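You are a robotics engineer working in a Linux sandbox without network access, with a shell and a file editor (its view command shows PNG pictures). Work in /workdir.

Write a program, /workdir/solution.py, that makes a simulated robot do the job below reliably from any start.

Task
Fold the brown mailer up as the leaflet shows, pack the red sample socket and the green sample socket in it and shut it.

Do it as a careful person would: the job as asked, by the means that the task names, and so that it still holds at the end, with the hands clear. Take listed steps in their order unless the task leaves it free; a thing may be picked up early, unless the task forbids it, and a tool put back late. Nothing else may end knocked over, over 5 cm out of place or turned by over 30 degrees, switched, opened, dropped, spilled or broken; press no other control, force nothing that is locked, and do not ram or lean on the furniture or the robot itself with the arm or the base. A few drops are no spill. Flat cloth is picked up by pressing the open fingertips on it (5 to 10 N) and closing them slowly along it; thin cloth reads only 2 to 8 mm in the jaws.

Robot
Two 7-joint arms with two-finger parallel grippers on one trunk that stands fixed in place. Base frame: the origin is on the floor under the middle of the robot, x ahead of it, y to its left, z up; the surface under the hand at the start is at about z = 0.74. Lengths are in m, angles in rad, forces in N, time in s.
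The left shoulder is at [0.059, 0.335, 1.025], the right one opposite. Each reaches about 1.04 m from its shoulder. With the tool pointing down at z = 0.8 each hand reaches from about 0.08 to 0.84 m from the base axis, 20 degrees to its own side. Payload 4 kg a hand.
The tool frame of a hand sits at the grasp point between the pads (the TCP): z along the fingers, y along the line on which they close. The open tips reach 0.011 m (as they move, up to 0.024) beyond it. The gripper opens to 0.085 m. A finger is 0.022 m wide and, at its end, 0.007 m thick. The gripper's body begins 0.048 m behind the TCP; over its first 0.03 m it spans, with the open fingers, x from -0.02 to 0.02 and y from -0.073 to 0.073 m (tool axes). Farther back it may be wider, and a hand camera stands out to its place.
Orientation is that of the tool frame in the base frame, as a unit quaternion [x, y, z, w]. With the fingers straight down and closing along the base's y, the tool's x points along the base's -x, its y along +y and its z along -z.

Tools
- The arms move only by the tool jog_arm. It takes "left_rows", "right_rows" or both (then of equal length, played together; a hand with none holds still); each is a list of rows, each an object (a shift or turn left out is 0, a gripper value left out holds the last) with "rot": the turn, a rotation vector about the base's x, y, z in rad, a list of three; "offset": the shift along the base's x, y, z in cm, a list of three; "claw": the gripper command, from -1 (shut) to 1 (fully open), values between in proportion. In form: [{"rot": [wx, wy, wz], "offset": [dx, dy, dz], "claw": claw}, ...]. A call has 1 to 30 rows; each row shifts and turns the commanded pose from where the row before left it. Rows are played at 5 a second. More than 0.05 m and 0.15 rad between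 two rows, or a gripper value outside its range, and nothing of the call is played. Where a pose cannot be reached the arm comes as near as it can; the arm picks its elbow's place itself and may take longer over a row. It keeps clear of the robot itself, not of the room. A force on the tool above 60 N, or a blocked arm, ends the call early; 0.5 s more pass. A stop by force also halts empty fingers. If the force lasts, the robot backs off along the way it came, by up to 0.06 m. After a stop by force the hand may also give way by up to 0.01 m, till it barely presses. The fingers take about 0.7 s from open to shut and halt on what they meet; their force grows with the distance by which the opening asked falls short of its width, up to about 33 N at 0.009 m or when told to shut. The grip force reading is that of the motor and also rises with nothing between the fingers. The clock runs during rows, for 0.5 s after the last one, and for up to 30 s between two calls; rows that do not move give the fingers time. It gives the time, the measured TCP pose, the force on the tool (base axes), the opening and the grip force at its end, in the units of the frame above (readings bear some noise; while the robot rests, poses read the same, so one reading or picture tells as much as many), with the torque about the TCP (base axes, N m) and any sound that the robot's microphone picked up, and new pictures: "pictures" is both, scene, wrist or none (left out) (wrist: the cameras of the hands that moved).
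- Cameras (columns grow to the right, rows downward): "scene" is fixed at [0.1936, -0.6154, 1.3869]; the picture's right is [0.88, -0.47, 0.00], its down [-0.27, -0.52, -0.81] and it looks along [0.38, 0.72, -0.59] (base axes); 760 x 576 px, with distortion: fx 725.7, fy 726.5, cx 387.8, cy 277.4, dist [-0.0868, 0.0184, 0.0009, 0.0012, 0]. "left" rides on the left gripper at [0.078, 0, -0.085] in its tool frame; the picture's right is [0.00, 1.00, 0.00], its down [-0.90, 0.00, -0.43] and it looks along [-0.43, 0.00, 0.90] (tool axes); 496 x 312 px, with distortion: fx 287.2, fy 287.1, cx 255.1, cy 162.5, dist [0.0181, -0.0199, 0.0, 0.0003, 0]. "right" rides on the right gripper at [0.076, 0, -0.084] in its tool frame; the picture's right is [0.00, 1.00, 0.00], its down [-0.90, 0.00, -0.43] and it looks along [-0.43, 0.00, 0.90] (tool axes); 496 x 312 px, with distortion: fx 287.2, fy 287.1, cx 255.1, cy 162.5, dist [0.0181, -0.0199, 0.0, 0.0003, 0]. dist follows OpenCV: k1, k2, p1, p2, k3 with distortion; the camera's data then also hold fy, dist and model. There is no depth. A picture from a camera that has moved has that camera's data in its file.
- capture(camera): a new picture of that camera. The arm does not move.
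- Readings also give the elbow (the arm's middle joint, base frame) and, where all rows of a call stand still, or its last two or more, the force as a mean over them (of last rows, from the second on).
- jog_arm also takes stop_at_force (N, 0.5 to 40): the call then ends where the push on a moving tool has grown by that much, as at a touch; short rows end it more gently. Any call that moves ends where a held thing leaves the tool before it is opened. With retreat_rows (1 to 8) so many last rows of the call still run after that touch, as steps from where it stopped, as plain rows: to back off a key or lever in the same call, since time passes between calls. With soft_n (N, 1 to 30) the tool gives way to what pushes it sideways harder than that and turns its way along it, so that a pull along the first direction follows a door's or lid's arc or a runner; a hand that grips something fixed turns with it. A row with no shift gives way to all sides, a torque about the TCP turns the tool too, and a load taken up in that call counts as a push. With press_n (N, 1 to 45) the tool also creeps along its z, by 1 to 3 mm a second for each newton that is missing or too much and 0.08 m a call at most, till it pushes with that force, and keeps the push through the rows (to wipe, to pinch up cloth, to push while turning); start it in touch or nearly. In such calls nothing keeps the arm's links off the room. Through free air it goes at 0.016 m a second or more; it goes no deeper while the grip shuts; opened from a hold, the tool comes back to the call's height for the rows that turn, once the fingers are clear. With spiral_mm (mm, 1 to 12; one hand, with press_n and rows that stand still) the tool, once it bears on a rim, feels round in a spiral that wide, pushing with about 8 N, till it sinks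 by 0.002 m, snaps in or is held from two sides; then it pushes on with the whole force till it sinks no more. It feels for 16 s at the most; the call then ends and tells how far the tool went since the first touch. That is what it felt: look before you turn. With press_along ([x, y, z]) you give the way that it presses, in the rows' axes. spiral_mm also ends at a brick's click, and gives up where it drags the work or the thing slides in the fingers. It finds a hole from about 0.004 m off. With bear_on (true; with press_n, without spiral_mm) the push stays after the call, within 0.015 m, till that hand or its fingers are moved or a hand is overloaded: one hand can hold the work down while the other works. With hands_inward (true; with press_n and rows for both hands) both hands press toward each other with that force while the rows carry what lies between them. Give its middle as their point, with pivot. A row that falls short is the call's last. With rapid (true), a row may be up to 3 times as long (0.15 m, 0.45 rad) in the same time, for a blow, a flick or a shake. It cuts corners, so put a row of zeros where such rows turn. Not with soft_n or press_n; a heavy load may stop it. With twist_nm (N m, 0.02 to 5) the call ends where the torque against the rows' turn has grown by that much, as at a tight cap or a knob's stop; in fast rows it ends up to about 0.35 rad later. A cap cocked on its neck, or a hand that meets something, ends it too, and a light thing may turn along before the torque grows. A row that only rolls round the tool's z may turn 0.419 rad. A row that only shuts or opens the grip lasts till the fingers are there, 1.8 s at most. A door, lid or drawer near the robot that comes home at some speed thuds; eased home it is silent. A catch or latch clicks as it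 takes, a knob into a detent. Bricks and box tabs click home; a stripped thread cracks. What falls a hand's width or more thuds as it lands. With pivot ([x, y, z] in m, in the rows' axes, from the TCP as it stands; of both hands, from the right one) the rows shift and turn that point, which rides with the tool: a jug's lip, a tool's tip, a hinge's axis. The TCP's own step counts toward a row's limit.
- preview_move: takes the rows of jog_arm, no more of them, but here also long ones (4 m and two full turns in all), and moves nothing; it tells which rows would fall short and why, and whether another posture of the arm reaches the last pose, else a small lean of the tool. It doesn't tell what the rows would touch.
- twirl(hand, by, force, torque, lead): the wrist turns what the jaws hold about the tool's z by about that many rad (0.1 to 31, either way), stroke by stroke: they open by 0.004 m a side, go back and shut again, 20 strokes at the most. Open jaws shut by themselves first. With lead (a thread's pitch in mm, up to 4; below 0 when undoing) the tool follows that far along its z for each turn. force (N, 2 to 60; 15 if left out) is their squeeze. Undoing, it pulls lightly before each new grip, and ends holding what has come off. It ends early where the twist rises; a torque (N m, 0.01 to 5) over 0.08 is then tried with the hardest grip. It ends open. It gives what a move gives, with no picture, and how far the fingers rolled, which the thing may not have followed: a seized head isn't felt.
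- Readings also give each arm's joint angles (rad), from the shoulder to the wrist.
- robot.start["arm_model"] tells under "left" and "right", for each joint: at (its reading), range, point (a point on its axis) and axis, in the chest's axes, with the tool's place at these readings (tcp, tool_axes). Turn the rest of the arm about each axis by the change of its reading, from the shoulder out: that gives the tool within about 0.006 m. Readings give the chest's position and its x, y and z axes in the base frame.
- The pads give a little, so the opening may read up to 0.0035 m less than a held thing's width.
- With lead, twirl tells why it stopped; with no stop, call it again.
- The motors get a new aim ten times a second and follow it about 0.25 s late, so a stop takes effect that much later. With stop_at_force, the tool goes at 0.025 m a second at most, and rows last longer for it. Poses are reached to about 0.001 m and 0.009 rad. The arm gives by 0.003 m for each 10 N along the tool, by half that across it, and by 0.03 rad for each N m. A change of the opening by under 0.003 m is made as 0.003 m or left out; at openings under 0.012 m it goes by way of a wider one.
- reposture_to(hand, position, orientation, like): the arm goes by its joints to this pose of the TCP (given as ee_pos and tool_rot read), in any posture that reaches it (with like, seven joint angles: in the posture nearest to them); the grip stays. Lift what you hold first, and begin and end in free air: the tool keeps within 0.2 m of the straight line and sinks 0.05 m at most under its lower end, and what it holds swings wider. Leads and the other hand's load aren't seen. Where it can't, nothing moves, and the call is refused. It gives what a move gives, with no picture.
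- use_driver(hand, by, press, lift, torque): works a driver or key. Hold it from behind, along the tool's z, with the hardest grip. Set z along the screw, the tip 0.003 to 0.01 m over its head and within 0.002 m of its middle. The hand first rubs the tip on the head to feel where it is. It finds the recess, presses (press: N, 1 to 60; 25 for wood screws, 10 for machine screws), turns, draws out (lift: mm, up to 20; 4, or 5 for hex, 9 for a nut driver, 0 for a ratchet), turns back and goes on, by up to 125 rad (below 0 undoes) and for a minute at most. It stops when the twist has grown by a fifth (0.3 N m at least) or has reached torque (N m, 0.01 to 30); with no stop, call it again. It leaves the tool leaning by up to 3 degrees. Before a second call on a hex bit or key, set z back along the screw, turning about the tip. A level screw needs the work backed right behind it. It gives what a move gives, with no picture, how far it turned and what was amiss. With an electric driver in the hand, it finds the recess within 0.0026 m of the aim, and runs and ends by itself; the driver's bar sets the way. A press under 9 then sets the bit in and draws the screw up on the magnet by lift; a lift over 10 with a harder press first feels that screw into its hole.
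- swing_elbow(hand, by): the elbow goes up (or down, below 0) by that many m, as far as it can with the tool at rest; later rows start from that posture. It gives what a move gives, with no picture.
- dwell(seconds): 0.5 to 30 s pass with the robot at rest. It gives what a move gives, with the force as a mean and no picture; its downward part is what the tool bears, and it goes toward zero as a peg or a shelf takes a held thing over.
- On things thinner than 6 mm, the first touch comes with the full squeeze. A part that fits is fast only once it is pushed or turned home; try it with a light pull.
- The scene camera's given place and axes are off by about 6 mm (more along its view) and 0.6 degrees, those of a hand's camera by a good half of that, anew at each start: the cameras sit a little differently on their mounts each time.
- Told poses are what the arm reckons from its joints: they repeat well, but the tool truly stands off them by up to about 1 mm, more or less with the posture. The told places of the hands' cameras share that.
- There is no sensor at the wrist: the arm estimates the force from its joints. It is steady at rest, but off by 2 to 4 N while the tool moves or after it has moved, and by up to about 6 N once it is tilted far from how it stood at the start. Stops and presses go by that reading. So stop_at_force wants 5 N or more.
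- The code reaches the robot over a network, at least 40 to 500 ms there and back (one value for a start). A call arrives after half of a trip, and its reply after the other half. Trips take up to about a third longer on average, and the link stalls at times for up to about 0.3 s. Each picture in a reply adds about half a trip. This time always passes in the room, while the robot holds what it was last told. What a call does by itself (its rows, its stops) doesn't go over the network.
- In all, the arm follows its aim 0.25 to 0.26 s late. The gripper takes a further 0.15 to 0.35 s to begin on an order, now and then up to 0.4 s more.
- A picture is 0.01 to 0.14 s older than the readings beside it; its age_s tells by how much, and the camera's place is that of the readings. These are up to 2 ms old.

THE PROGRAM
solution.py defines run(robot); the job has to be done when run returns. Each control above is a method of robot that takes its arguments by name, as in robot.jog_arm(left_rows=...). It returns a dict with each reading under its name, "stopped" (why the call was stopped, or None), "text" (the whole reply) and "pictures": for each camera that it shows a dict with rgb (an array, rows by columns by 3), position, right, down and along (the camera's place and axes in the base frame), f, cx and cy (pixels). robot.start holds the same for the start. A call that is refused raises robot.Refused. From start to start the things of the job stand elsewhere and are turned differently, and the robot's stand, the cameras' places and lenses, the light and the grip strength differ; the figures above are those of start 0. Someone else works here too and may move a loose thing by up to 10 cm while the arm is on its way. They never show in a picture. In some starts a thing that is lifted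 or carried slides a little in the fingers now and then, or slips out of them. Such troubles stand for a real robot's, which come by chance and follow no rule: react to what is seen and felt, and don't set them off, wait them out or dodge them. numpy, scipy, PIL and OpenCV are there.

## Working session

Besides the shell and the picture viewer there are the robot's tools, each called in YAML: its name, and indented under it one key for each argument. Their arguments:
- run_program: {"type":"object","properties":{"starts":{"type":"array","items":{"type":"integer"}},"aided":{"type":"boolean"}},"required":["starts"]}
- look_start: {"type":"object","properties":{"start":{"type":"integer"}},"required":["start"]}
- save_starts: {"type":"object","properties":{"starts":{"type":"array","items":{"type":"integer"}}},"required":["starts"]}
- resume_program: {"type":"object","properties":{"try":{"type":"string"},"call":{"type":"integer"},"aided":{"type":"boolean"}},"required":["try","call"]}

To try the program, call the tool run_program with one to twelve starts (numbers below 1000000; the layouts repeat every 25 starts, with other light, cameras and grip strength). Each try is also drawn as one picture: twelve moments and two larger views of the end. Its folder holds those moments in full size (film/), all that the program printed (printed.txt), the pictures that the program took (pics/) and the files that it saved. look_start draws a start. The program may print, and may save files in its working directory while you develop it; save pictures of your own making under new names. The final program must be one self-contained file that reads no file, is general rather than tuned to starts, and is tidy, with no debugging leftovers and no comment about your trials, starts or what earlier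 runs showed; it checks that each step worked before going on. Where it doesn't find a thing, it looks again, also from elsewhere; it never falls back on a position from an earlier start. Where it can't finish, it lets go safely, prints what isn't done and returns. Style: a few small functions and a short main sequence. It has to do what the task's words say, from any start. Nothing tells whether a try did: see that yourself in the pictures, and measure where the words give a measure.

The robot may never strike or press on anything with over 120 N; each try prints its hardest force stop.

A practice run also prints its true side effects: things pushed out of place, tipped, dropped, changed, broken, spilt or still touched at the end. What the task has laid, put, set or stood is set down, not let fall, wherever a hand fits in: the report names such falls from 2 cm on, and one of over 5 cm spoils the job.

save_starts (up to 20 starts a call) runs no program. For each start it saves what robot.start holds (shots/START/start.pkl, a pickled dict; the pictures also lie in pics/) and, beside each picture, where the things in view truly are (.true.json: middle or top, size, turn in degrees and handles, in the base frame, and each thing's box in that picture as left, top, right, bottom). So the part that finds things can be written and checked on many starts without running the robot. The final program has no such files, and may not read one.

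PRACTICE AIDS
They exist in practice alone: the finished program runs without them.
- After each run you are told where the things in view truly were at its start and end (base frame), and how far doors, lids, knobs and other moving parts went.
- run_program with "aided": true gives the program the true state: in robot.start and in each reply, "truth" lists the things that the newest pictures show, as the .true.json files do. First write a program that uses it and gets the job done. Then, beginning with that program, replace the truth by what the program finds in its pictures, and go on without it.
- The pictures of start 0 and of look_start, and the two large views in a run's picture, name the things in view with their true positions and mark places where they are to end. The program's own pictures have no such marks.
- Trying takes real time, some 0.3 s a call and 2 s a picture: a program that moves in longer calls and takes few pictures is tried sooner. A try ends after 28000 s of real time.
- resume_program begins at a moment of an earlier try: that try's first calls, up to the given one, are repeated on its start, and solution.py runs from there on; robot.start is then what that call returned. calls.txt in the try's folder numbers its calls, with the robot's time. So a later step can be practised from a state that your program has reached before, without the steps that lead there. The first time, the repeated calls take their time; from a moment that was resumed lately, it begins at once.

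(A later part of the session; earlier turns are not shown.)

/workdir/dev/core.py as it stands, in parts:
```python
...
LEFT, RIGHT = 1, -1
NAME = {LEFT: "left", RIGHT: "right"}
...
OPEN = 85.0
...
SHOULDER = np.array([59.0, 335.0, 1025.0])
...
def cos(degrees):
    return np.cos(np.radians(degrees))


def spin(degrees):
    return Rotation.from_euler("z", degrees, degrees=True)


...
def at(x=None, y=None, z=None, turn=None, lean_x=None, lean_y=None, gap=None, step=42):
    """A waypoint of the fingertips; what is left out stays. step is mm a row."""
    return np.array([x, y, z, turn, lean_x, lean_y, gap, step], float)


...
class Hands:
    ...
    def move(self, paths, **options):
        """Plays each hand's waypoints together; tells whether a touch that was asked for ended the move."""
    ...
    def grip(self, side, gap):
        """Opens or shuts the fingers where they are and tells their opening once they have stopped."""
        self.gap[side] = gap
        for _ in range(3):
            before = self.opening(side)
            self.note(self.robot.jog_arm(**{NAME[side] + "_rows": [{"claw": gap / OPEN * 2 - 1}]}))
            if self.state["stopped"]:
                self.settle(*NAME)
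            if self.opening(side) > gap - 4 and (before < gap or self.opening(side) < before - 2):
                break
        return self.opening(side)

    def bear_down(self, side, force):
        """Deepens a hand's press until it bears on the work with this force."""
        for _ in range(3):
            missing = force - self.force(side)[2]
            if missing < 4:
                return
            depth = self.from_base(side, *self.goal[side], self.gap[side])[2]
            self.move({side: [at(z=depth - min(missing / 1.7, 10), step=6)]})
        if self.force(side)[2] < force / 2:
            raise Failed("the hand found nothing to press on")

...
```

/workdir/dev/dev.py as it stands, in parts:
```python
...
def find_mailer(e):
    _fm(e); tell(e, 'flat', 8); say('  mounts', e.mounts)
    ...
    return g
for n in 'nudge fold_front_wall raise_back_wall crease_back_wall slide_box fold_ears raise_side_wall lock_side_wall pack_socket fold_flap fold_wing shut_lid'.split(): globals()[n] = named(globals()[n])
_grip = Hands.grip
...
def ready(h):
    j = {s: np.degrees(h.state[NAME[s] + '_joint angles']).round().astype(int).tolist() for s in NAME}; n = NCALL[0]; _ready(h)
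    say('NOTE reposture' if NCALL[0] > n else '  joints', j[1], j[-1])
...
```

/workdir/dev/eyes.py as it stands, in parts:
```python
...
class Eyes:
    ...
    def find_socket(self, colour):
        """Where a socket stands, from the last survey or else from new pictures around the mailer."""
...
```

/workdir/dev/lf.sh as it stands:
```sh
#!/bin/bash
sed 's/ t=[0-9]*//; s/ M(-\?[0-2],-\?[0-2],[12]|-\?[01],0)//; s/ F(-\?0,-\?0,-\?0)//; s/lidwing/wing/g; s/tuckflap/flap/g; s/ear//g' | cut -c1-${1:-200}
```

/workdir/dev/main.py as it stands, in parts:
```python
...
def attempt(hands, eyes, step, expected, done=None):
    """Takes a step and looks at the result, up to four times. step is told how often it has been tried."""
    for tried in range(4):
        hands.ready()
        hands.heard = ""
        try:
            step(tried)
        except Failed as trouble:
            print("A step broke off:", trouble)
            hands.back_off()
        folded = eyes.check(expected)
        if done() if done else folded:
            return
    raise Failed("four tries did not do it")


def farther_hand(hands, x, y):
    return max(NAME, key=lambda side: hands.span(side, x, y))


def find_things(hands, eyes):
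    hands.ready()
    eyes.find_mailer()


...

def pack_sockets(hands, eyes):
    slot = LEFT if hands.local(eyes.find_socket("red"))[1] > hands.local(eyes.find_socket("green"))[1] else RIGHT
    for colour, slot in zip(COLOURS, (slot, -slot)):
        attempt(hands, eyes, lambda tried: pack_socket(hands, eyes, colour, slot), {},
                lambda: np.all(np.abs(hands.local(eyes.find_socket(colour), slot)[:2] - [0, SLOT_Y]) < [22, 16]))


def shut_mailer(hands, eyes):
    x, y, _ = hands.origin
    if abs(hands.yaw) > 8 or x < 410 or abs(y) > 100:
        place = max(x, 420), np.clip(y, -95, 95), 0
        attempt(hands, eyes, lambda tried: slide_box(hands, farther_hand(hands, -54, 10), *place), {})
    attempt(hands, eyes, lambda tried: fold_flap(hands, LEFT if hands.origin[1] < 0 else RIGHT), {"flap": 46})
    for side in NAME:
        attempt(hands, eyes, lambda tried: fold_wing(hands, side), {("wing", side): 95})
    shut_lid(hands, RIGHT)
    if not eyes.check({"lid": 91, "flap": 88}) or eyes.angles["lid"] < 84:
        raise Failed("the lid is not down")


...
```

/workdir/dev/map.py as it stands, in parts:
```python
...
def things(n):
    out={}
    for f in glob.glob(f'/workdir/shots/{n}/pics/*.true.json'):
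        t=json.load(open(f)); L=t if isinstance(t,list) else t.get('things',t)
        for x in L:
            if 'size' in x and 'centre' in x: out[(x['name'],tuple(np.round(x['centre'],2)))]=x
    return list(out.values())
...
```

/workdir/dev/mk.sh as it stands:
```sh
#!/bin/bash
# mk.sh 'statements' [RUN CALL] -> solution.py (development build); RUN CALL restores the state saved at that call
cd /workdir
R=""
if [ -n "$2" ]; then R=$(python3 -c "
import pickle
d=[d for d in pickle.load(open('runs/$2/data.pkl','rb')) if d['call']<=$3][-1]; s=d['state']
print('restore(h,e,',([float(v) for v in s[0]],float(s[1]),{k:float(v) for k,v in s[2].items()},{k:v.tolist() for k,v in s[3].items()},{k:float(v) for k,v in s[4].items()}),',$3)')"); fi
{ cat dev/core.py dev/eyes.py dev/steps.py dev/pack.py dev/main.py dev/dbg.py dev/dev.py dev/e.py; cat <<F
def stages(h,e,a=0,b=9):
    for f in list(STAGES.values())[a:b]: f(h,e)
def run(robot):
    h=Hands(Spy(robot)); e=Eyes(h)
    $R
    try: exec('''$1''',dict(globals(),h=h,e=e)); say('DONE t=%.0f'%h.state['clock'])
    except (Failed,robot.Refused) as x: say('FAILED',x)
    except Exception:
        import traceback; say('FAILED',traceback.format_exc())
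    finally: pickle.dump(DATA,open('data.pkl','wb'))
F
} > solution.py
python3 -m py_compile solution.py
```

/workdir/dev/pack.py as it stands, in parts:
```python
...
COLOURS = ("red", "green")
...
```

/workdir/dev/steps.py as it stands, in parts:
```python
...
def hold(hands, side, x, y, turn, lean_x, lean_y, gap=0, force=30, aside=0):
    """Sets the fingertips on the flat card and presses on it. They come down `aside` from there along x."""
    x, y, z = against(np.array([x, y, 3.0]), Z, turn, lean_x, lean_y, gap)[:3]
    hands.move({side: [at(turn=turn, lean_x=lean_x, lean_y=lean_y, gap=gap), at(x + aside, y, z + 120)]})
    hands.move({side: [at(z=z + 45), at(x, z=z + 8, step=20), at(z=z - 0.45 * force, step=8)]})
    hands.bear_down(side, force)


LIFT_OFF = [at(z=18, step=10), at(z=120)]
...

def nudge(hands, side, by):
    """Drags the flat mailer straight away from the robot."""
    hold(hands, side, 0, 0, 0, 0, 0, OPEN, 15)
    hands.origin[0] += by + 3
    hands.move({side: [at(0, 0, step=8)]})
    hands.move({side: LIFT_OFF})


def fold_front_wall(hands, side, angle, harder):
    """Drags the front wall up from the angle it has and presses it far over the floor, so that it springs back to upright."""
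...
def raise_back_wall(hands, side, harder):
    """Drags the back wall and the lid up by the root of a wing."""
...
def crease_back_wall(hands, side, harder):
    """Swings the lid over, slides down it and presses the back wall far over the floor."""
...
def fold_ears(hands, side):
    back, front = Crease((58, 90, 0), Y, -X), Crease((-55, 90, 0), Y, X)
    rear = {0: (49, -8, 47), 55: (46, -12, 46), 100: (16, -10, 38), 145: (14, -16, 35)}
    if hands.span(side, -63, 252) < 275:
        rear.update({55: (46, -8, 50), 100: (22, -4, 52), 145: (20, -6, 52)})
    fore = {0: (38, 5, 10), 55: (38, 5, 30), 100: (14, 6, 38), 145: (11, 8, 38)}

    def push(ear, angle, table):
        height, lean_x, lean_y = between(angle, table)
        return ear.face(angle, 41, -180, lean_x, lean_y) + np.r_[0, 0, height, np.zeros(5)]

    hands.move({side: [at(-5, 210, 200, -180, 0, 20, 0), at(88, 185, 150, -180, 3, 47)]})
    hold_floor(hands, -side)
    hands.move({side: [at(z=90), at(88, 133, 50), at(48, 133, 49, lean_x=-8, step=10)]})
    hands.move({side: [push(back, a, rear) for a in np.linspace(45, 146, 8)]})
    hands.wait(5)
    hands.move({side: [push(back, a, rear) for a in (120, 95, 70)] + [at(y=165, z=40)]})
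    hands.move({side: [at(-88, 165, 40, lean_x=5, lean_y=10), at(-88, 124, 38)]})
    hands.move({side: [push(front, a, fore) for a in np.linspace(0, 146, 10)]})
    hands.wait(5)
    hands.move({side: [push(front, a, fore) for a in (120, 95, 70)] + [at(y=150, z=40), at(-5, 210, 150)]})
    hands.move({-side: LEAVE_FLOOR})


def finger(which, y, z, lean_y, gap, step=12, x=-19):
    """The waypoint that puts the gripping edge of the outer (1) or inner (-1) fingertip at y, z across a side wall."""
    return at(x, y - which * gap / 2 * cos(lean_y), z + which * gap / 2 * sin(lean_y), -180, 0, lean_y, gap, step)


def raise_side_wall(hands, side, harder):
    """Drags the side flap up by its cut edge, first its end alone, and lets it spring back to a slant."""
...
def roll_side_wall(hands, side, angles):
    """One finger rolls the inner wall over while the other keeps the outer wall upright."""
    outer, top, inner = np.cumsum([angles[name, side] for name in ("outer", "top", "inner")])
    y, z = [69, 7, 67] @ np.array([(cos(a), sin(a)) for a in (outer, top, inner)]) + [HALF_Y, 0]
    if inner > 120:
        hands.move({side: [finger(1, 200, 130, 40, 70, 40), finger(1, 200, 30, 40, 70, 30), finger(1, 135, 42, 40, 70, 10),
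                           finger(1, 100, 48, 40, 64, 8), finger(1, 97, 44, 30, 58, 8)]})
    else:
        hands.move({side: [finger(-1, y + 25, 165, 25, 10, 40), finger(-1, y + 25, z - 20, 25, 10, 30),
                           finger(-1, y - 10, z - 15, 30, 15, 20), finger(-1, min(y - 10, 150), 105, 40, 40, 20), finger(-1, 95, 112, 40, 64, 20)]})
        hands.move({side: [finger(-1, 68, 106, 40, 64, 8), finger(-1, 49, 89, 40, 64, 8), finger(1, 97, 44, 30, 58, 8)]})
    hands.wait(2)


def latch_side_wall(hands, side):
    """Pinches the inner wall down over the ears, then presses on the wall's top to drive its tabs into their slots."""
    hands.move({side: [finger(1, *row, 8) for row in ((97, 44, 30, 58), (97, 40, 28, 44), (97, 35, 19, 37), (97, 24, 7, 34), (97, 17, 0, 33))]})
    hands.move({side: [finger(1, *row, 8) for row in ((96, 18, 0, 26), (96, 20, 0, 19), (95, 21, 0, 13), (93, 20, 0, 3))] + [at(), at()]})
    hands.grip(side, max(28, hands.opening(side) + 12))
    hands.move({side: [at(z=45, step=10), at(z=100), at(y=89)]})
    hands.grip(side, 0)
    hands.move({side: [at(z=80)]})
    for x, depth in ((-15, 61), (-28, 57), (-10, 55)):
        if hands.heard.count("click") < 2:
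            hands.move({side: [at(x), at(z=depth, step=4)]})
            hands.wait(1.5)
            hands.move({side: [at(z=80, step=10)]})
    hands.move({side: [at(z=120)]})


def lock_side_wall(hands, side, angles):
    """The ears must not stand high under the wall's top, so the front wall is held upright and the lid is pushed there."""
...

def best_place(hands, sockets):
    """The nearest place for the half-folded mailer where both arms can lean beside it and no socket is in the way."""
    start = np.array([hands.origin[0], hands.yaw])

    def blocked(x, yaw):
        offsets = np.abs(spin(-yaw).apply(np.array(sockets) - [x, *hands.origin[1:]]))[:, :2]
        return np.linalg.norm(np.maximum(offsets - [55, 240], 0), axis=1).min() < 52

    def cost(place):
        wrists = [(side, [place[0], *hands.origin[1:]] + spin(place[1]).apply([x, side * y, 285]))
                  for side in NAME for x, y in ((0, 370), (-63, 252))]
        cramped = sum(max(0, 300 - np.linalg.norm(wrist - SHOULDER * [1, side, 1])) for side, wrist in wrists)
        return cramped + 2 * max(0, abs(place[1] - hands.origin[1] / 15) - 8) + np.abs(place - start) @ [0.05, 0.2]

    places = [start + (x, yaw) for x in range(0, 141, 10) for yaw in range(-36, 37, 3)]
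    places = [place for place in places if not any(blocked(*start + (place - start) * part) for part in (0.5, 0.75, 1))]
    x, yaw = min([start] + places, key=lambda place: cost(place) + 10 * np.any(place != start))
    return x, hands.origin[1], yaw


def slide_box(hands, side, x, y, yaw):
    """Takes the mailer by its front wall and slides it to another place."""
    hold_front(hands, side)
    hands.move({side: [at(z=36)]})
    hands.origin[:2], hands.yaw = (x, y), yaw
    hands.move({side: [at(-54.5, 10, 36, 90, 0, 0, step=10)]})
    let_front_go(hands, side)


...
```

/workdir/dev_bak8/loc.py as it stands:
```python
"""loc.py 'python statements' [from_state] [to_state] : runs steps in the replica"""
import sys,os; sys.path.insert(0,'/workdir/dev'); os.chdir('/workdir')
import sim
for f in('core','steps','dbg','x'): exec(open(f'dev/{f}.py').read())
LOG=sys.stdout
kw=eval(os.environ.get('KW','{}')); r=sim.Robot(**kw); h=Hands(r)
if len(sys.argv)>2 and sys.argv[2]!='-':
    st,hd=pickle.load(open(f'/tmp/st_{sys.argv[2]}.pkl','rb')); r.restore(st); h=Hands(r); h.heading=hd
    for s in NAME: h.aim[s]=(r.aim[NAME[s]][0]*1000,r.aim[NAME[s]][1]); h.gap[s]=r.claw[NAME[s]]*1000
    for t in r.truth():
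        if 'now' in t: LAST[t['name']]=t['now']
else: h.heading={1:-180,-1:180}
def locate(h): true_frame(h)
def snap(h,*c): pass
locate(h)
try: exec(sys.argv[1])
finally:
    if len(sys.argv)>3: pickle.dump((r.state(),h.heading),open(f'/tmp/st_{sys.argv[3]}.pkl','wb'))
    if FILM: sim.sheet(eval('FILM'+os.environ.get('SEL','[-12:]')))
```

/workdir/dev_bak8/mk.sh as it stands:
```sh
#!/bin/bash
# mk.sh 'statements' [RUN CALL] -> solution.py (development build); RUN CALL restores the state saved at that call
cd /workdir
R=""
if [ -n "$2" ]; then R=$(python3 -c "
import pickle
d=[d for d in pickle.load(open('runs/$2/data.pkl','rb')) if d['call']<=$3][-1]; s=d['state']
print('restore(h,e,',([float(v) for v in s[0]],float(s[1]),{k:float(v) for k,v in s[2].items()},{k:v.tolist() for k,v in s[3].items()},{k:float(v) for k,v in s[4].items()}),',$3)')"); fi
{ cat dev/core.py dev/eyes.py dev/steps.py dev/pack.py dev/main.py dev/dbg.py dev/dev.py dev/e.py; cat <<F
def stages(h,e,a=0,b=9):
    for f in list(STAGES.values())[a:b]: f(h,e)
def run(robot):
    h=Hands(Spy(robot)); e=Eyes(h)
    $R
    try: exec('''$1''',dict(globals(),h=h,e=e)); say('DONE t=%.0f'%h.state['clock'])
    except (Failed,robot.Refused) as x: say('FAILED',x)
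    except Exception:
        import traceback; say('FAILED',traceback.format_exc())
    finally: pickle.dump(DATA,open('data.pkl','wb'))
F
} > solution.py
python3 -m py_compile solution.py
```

View /workdir/shots/3/pics/000_scene.png

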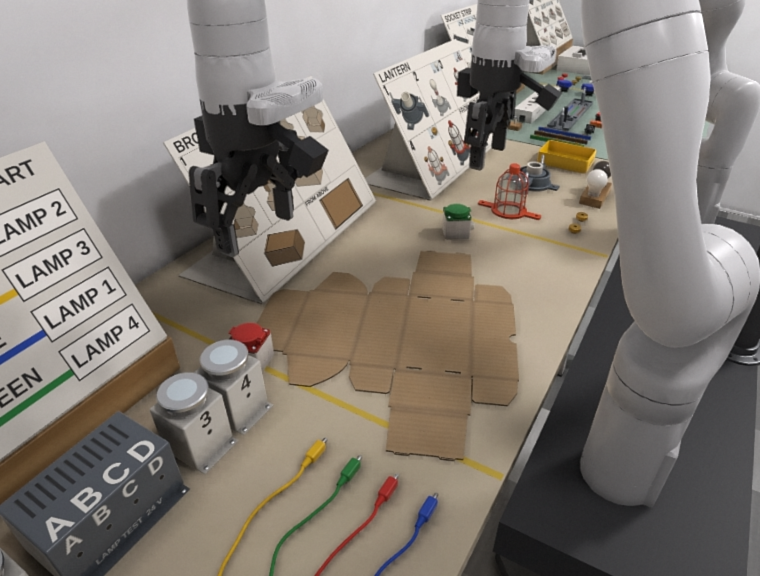

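```bash
cd /workdir; python3 - <<'E'
s=open('dev/steps.py').read()
s=s.replace("at(z=z - 0.45 * force, step=8)]})","at(z=z - 0.3 * force, step=8)]})")
s=s.replace('''def nudge(hands, side, by):
    """Drags the flat mailer straight away from the robot."""
    hold(hands, side, 0, 0, 0, 0, 0, OPEN, 15)
    hands.origin[0] += by + 3
    hands.move({side: [at(0, 0, step=8)]})
    hands.move({side: LIFT_OFF})
''','''def room(places, x, yaw, hands, middle, half):
    """How near some places come to a rectangle on the mailer, if that lay at x and yaw."""
    offsets = spin(-yaw).apply(np.array(places) - [x, *hands.origin[1:]])[:, :2]
    return np.linalg.norm(np.maximum(np.abs(offsets - middle) - half, 0), axis=1).min()


def wrist_span(hands, side, x, yaw, wrist):
    """How far a wrist over the mailer would be from its shoulder, if the mailer lay at x and yaw."""
    return np.linalg.norm([x, *hands.origin[1:]] + spin(yaw).apply(np.multiply(wrist, [1, side, 1])) - SHOULDER * [1, side, 1])


def root_trouble(hands, sockets, side, x, yaw):
    """How hard it is for a hand to get at the root of its wing, past the sockets."""
    span = wrist_span(hands, side, x, yaw, (235, 104, 334))
    return 3 * max(0, 38 - room(sockets, x, yaw, hands, (235, side * 104), (20, 40))) + max(0, span - 680) / 2 + span / 100


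def flat_place(hands, sockets):
    """The nearest place for the flat mailer that leaves the fingers room at its front edge and at a wing's root."""
    x = max(hands.origin[0], 205 + 123 * cos(hands.yaw))
    yaw = min(hands.yaw + np.arange(-21, 22, 3), key=lambda yaw: abs(yaw - hands.yaw) + min(
        root_trouble(hands, sockets, side, x, yaw) for side in NAME))
    return x, hands.origin[1], yaw


def drag_flat(hands, side, x, y, yaw):
    """Presses on the flat mailer's floor and drags it to another place."""
    hold(hands, side, 0, 0, 0, 0, 0, OPEN, 15)
    hands.origin[:2], hands.yaw = (x, y), yaw
    hands.move({side: [at(0, 0, turn=0, step=8)]})
    hands.move({side: LIFT_OFF})
''')
a=s.index('def best_place'); b=s.index('def slide_box')
s=s[:a]+'''def best_place(hands, sockets):
    """The nearest place for the half-folded mailer where both arms can lean beside it and no socket is in the way."""
    start = np.array([hands.origin[0], hands.yaw])

    def cost(place):
        cramped = sum(max(0, 300 - wrist_span(hands, side, *place, wrist)) for side in NAME for wrist in ((0, 370, 285), (-63, 252, 285)))
        askew = max(0, abs(place[1] - hands.origin[1] / 15) - 8)
        return cramped + 2 * askew + np.abs(place - start) @ [0.05, 0.2] + 10 * np.any(place != start)

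    places = [start + (x, yaw) for x in range(0, 141, 10) for yaw in range(-36, 37, 3)]
    places = [place for place in places
              if all(room(sockets, *start + (place - start) * part, hands, (0, 0), (55, 240)) > 52 for part in (0.5, 0.75, 1))]
    x, yaw = min([start] + places, key=cost)
    return x, hands.origin[1], yaw


'''+s[b:]
s=s.replace('''    for x, depth in ((-15, 61), (-28, 57), (-10, 55)):
        if hands.heard.count("click") < 2:
            hands.move({side: [at(x), at(z=depth, step=4)]})''','''    for x, lean_x, depth in ((-15, 0, 61), (-28, 0, 58), (14, -14, 58)):
        if hands.heard.count("click") < 2:
            hands.move({side: [at(x, lean_x=lean_x), at(z=depth, step=4)]})''')
s=s.replace('''    if inner > 120:
''','''    if outer > 80 and inner > 240:
        hands.move({side: [finger(1, 110, 130, 20, 58, 40), finger(1, 110, 50, 20, 58, 20), finger(1, 97, 44, 30, 58, 8)]})
    elif inner > 120:
''')
open('dev/steps.py','w').write(s)

s=open('dev/core.py').read()
s=s.replace('''        for _ in range(3):
            missing = force''','''        for _ in range(4):
            missing = force''').replace("min(missing / 1.7, 10)","min(missing / 2.4, 9)")
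open('dev/core.py','w').write(s)

s=open('dev/main.py').read()
s=s.replace('''        hands.heard = ""
        try''','''        try''')
a=s.index('def find_things'); b=s.index('def pack_sockets')
s=s[:a]+'''def find_sockets(eyes):
    return [eyes.find_socket(colour) for colour in COLOURS]


def shift(hands, eyes, mover, place):
    """Brings the mailer to a handier place, if it isn't there. The work goes on wherever it ends."""
    def there():
        return np.linalg.norm(hands.origin[:2] - place[:2]) < 7 and abs(hands.yaw - place[2]) < 2.9

    with suppress(Failed):
        if not there():
            attempt(hands, eyes, lambda tried: mover(hands, farther_hand(hands, -54, 10), *place), {}, there)


def find_things(hands, eyes):
    hands.ready()
    eyes.find_mailer()
    shift(hands, eyes, drag_flat, flat_place(hands, find_sockets(eyes)))


def fold_front(hands, eyes):
    side = farther_hand(hands, -134, 25)
    attempt(hands, eyes, lambda tried: fold_front_wall(hands, side, eyes.angles["front"], 2 * tried), {"front": 86},
            lambda: eyes.angles["front"] > 81)


def fold_back(hands, eyes):
    sockets = find_sockets(eyes)
    side = min(NAME, key=lambda side: root_trouble(hands, sockets, side, hands.origin[0], hands.yaw))
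    attempt(hands, eyes, lambda tried: raise_back_wall(hands, side, 2 * tried), {"back": 42})
    attempt(hands, eyes, lambda tried: crease_back_wall(hands, side, 3 * tried), {"back": 86},
            lambda: eyes.angles["back"] > 83)


def fold_all_ears(hands, eyes):
    shift(hands, eyes, slide_box, best_place(hands, find_sockets(eyes)))
    for side in NAME:
        attempt(hands, eyes, lambda tried: fold_ears(hands, side), {("front ear", side): 84, ("back ear", side): 84})


def fold_sides(hands, eyes):
    for side in (RIGHT, LEFT):
        attempt(hands, eyes, lambda tried: raise_side_wall(hands, side, 2 * tried), {("outer", side): 39})
    for side in NAME:
        upright = ["front", "back"] + [(name, side) for name in ("outer", "top", "inner", "front ear", "back ear")]
        hands.heard = ""
        attempt(hands, eyes, lambda tried: lock_side_wall(hands, side, eyes.angles), dict.fromkeys(upright, 88),
                lambda: hands.heard.count("click") >= 2 and eyes.angles["outer", side] > 80)


'''+s[b:]
s=s.replace('''        place = max(x, 420), np.clip(y, -95, 95), 0
        attempt(hands, eyes, lambda tried: slide_box(hands, farther_hand(hands, -54, 10), *place), {})
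''','''        shift(hands, eyes, slide_box, (max(x, 420), np.clip(y, -95, 95), 0))
''')
open('dev/main.py','w').write(s)
s=open('dev/dev.py').read().replace("'nudge fold_front_wall","'drag_flat fold_front_wall")
open('dev/dev.py','w').write(s)
E
cat > dev/lay2.py <<'E'
import sys; sys.path.insert(0,'/workdir/dev')
from map import things
for f in('core','steps'): exec(open(f'/workdir/dev/{f}.py').read())
class H: pass
for n in range(25):
    T={x['name']:x for x in things(n)}; m=T['brown mailer']; h=H(); h.origin=np.r_[np.array(m['centre'][:2])*1000,740]; h.yaw=(m['yaw']+180)%180-90
    so=[np.array(T[c+' sample socket']['centre'])*1000 for c in('red','green')]
    t=f'{n} {h.origin[0]:.0f} {h.origin[1]:.0f} {h.yaw:.0f}'
    h.origin[0],_,h.yaw=flat_place(h,so); t+=f' flat {h.origin[0]:.0f} {h.yaw:.0f} '+str([round(root_trouble(h,so,s,h.origin[0],h.yaw)) for s in NAME])
    x,y,yaw=best_place(h,so)
    print(t,'->',round(x),round(yaw),[round(wrist_span(h,s,x,yaw,(-63,252,285))) for s in NAME])
E
python3 dev/lay2.py
```

```text
0 390 28 1 flat 390 1 [6, 6] -> 430 4 [297, 343]
1 349 32 -7 flat 349 -7 [6, 6] -> 419 -4 [318, 304]
2 396 13 -11 flat 396 -11 [6, 6] -> 426 -5 [333, 300]
3 367 206 22 flat 367 34 [5, 75] -> 447 10 [302, 465]
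4 327 96 -4 flat 328 -4 [5, 6] -> 348 2 [217, 294]
5 395 37 4 flat 395 4 [6, 6] -> 405 -2 [295, 300]
6 465 51 4 flat 465 4 [7, 25] -> 465 4 [328, 384]
7 419 -62 -12 flat 419 -6 [9, 6] -> 449 -6 [380, 302]
8 507 11 0 flat 507 9 [12, 44] -> 507 9 [357, 434]
9 451 112 -15 flat 451 -15 [7, 7] -> 451 0 [330, 382]
10 467 -87 2 flat 467 2 [23, 7] -> 467 2 [378, 354]
11 325 25 11 flat 326 11 [5, 6] -> 416 -1 [304, 309]
12 447 80 -8 flat 447 -8 [7, 7] -> 447 -8 [361, 339]
13 484 -17 -30 flat 484 -27 [55, 6] -> 484 -9 [413, 333]
14 432 62 -28 flat 432 -28 [15, 6] -> 432 -4 [328, 329]
15 436 19 -15 flat 436 -15 [12, 6] -> 436 -6 [346, 308]
16 449 -38 -4 flat 449 -4 [14, 6] -> 449 -4 [364, 314]
17 404 -44 -10 flat 404 -10 [7, 6] -> 424 -1 [331, 300]
18 303 88 -11 flat 326 -11 [6, 35] -> 366 1 [239, 301]
19 415 22 4 flat 415 4 [120, 7] -> 435 4 [303, 346]
20 399 31 0 flat 399 0 [6, 6] -> 419 0 [302, 318]
21 488 -19 14 flat 488 14 [7, 35] -> 488 5 [361, 393]
22 336 31 -16 flat 336 -16 [6, 5] -> 416 -4 [315, 301]
23 493 -79 15 flat 493 15 [9, 29] -> 493 3 [394, 384]
24 410 29 24 flat 410 24 [5, 22] -> 430 3 [300, 339]
```

```bash
cd /workdir; python3 - <<'E'
s=open('dev/steps.py').read()
a=s.index('    x = max(hands.origin[0], 205'); b=s.index('def drag_flat')
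s=s[:a]+'''    x = max(hands.origin[0], 205 + 123 * cos(hands.yaw))

    def cost(turn):
        yaw = hands.yaw + turn
        swept = max(0, 25 - room(sockets, x, yaw, hands, (205, 0), (85, 77)))
        return min(root_trouble(hands, sockets, side, x, yaw) for side in NAME) + 5 * swept + abs(turn) + 10 * (turn != 0)

    return x, hands.origin[1], hands.yaw + min(range(-24, 25, 3), key=cost)


'''+s[b:]
s=s.replace("max(0, span - 680) / 2 + span / 100","max(0, span - 700) + span / 100")
open('dev/steps.py','w').write(s)
E
python3 dev/lay2.py | awk '$4!=$7 || $2!=$6'; KW=$(cat /tmp/kw4.txt) python3 dev/loc.py 'up(h); fold_ears(h,LEFT); up(h); fold_ears(h,RIGHT); up(h); slide_box(h,RIGHT,360,96,0); up(h)' | sed 's/[RL]\.[a-z]*[~][A-Za-z]*:[0-9N]*//g' | dev/lf.sh 130 | grep -E "wait|Error|Fail|front|ide_box" | tail -22
```

```text
3 367 206 22 flat 367 4 [5, 22] -> 437 7 [307, 447]
4 327 96 -4 flat 328 -4 [5, 6] -> 348 2 [217, 294]
8 507 11 0 flat 507 6 [8, 51] -> 507 6 [368, 421]
11 325 25 11 flat 326 11 [5, 6] -> 416 -1 [304, 309]
13 484 -17 -30 flat 484 -27 [83, 6] -> 484 -9 [413, 333]
18 303 88 -11 flat 326 -11 [6, 35] -> 366 1 [239, 301]
#1  l(-10,150,250) r(-10,150,250) F(0,-0,-0) back=85 front=86 Lbe=-11 Lfe=-11 lid=9 Rbe=-11 Rfe=-11  
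#8 wait     
#11 s l(-17,64,8) F(5,8,9) Lfe=139  R.acoupler>front:4N L.aplate>Lfront:1N L.bplate>Lfront:4N L.bknuckle>Lback:0N L.blink>Lback:0N
#12 wait  -0 -0      
#13 s l(-5,210,150) Lfe=82  L.alink>Lback:4N L.blink>Lback:4N L.bplate>Lfront:1N          
#23 wait  
#26 s r(-18,65,8) F(4,8,9) Rfe=142  L.bcoupler>front:5N R.bplate>Rfront:1N R.aplate>Rfront:4N R.alink>Rback:0N        
#27 wait front=84 Rfe=144       
#28 s r(-5,210,150) front=86 Rfe=84  R.aplate>Rfront:1N R.alink>Rback:1N         
#33 front r(-54,10,36)  
#35 front r(-55,10,34) F(-0,0,4) o3.0 front=90   
#40 ront_go r(-64,170,100) front=86  
```

```bash
cd /workdir; sed -i 's/100: (16, -10, 38), 145: (14, -16, 35)}/100: (18, -10, 38), 145: (16, -16, 35)}/; s/100: (14, 6, 38), 145: (11, 8, 38)}/100: (16, 6, 38), 145: (14, 8, 38)}/' dev/steps.py; dev/mk.sh 'stages(h,e)'
```

```text
(no output)
```

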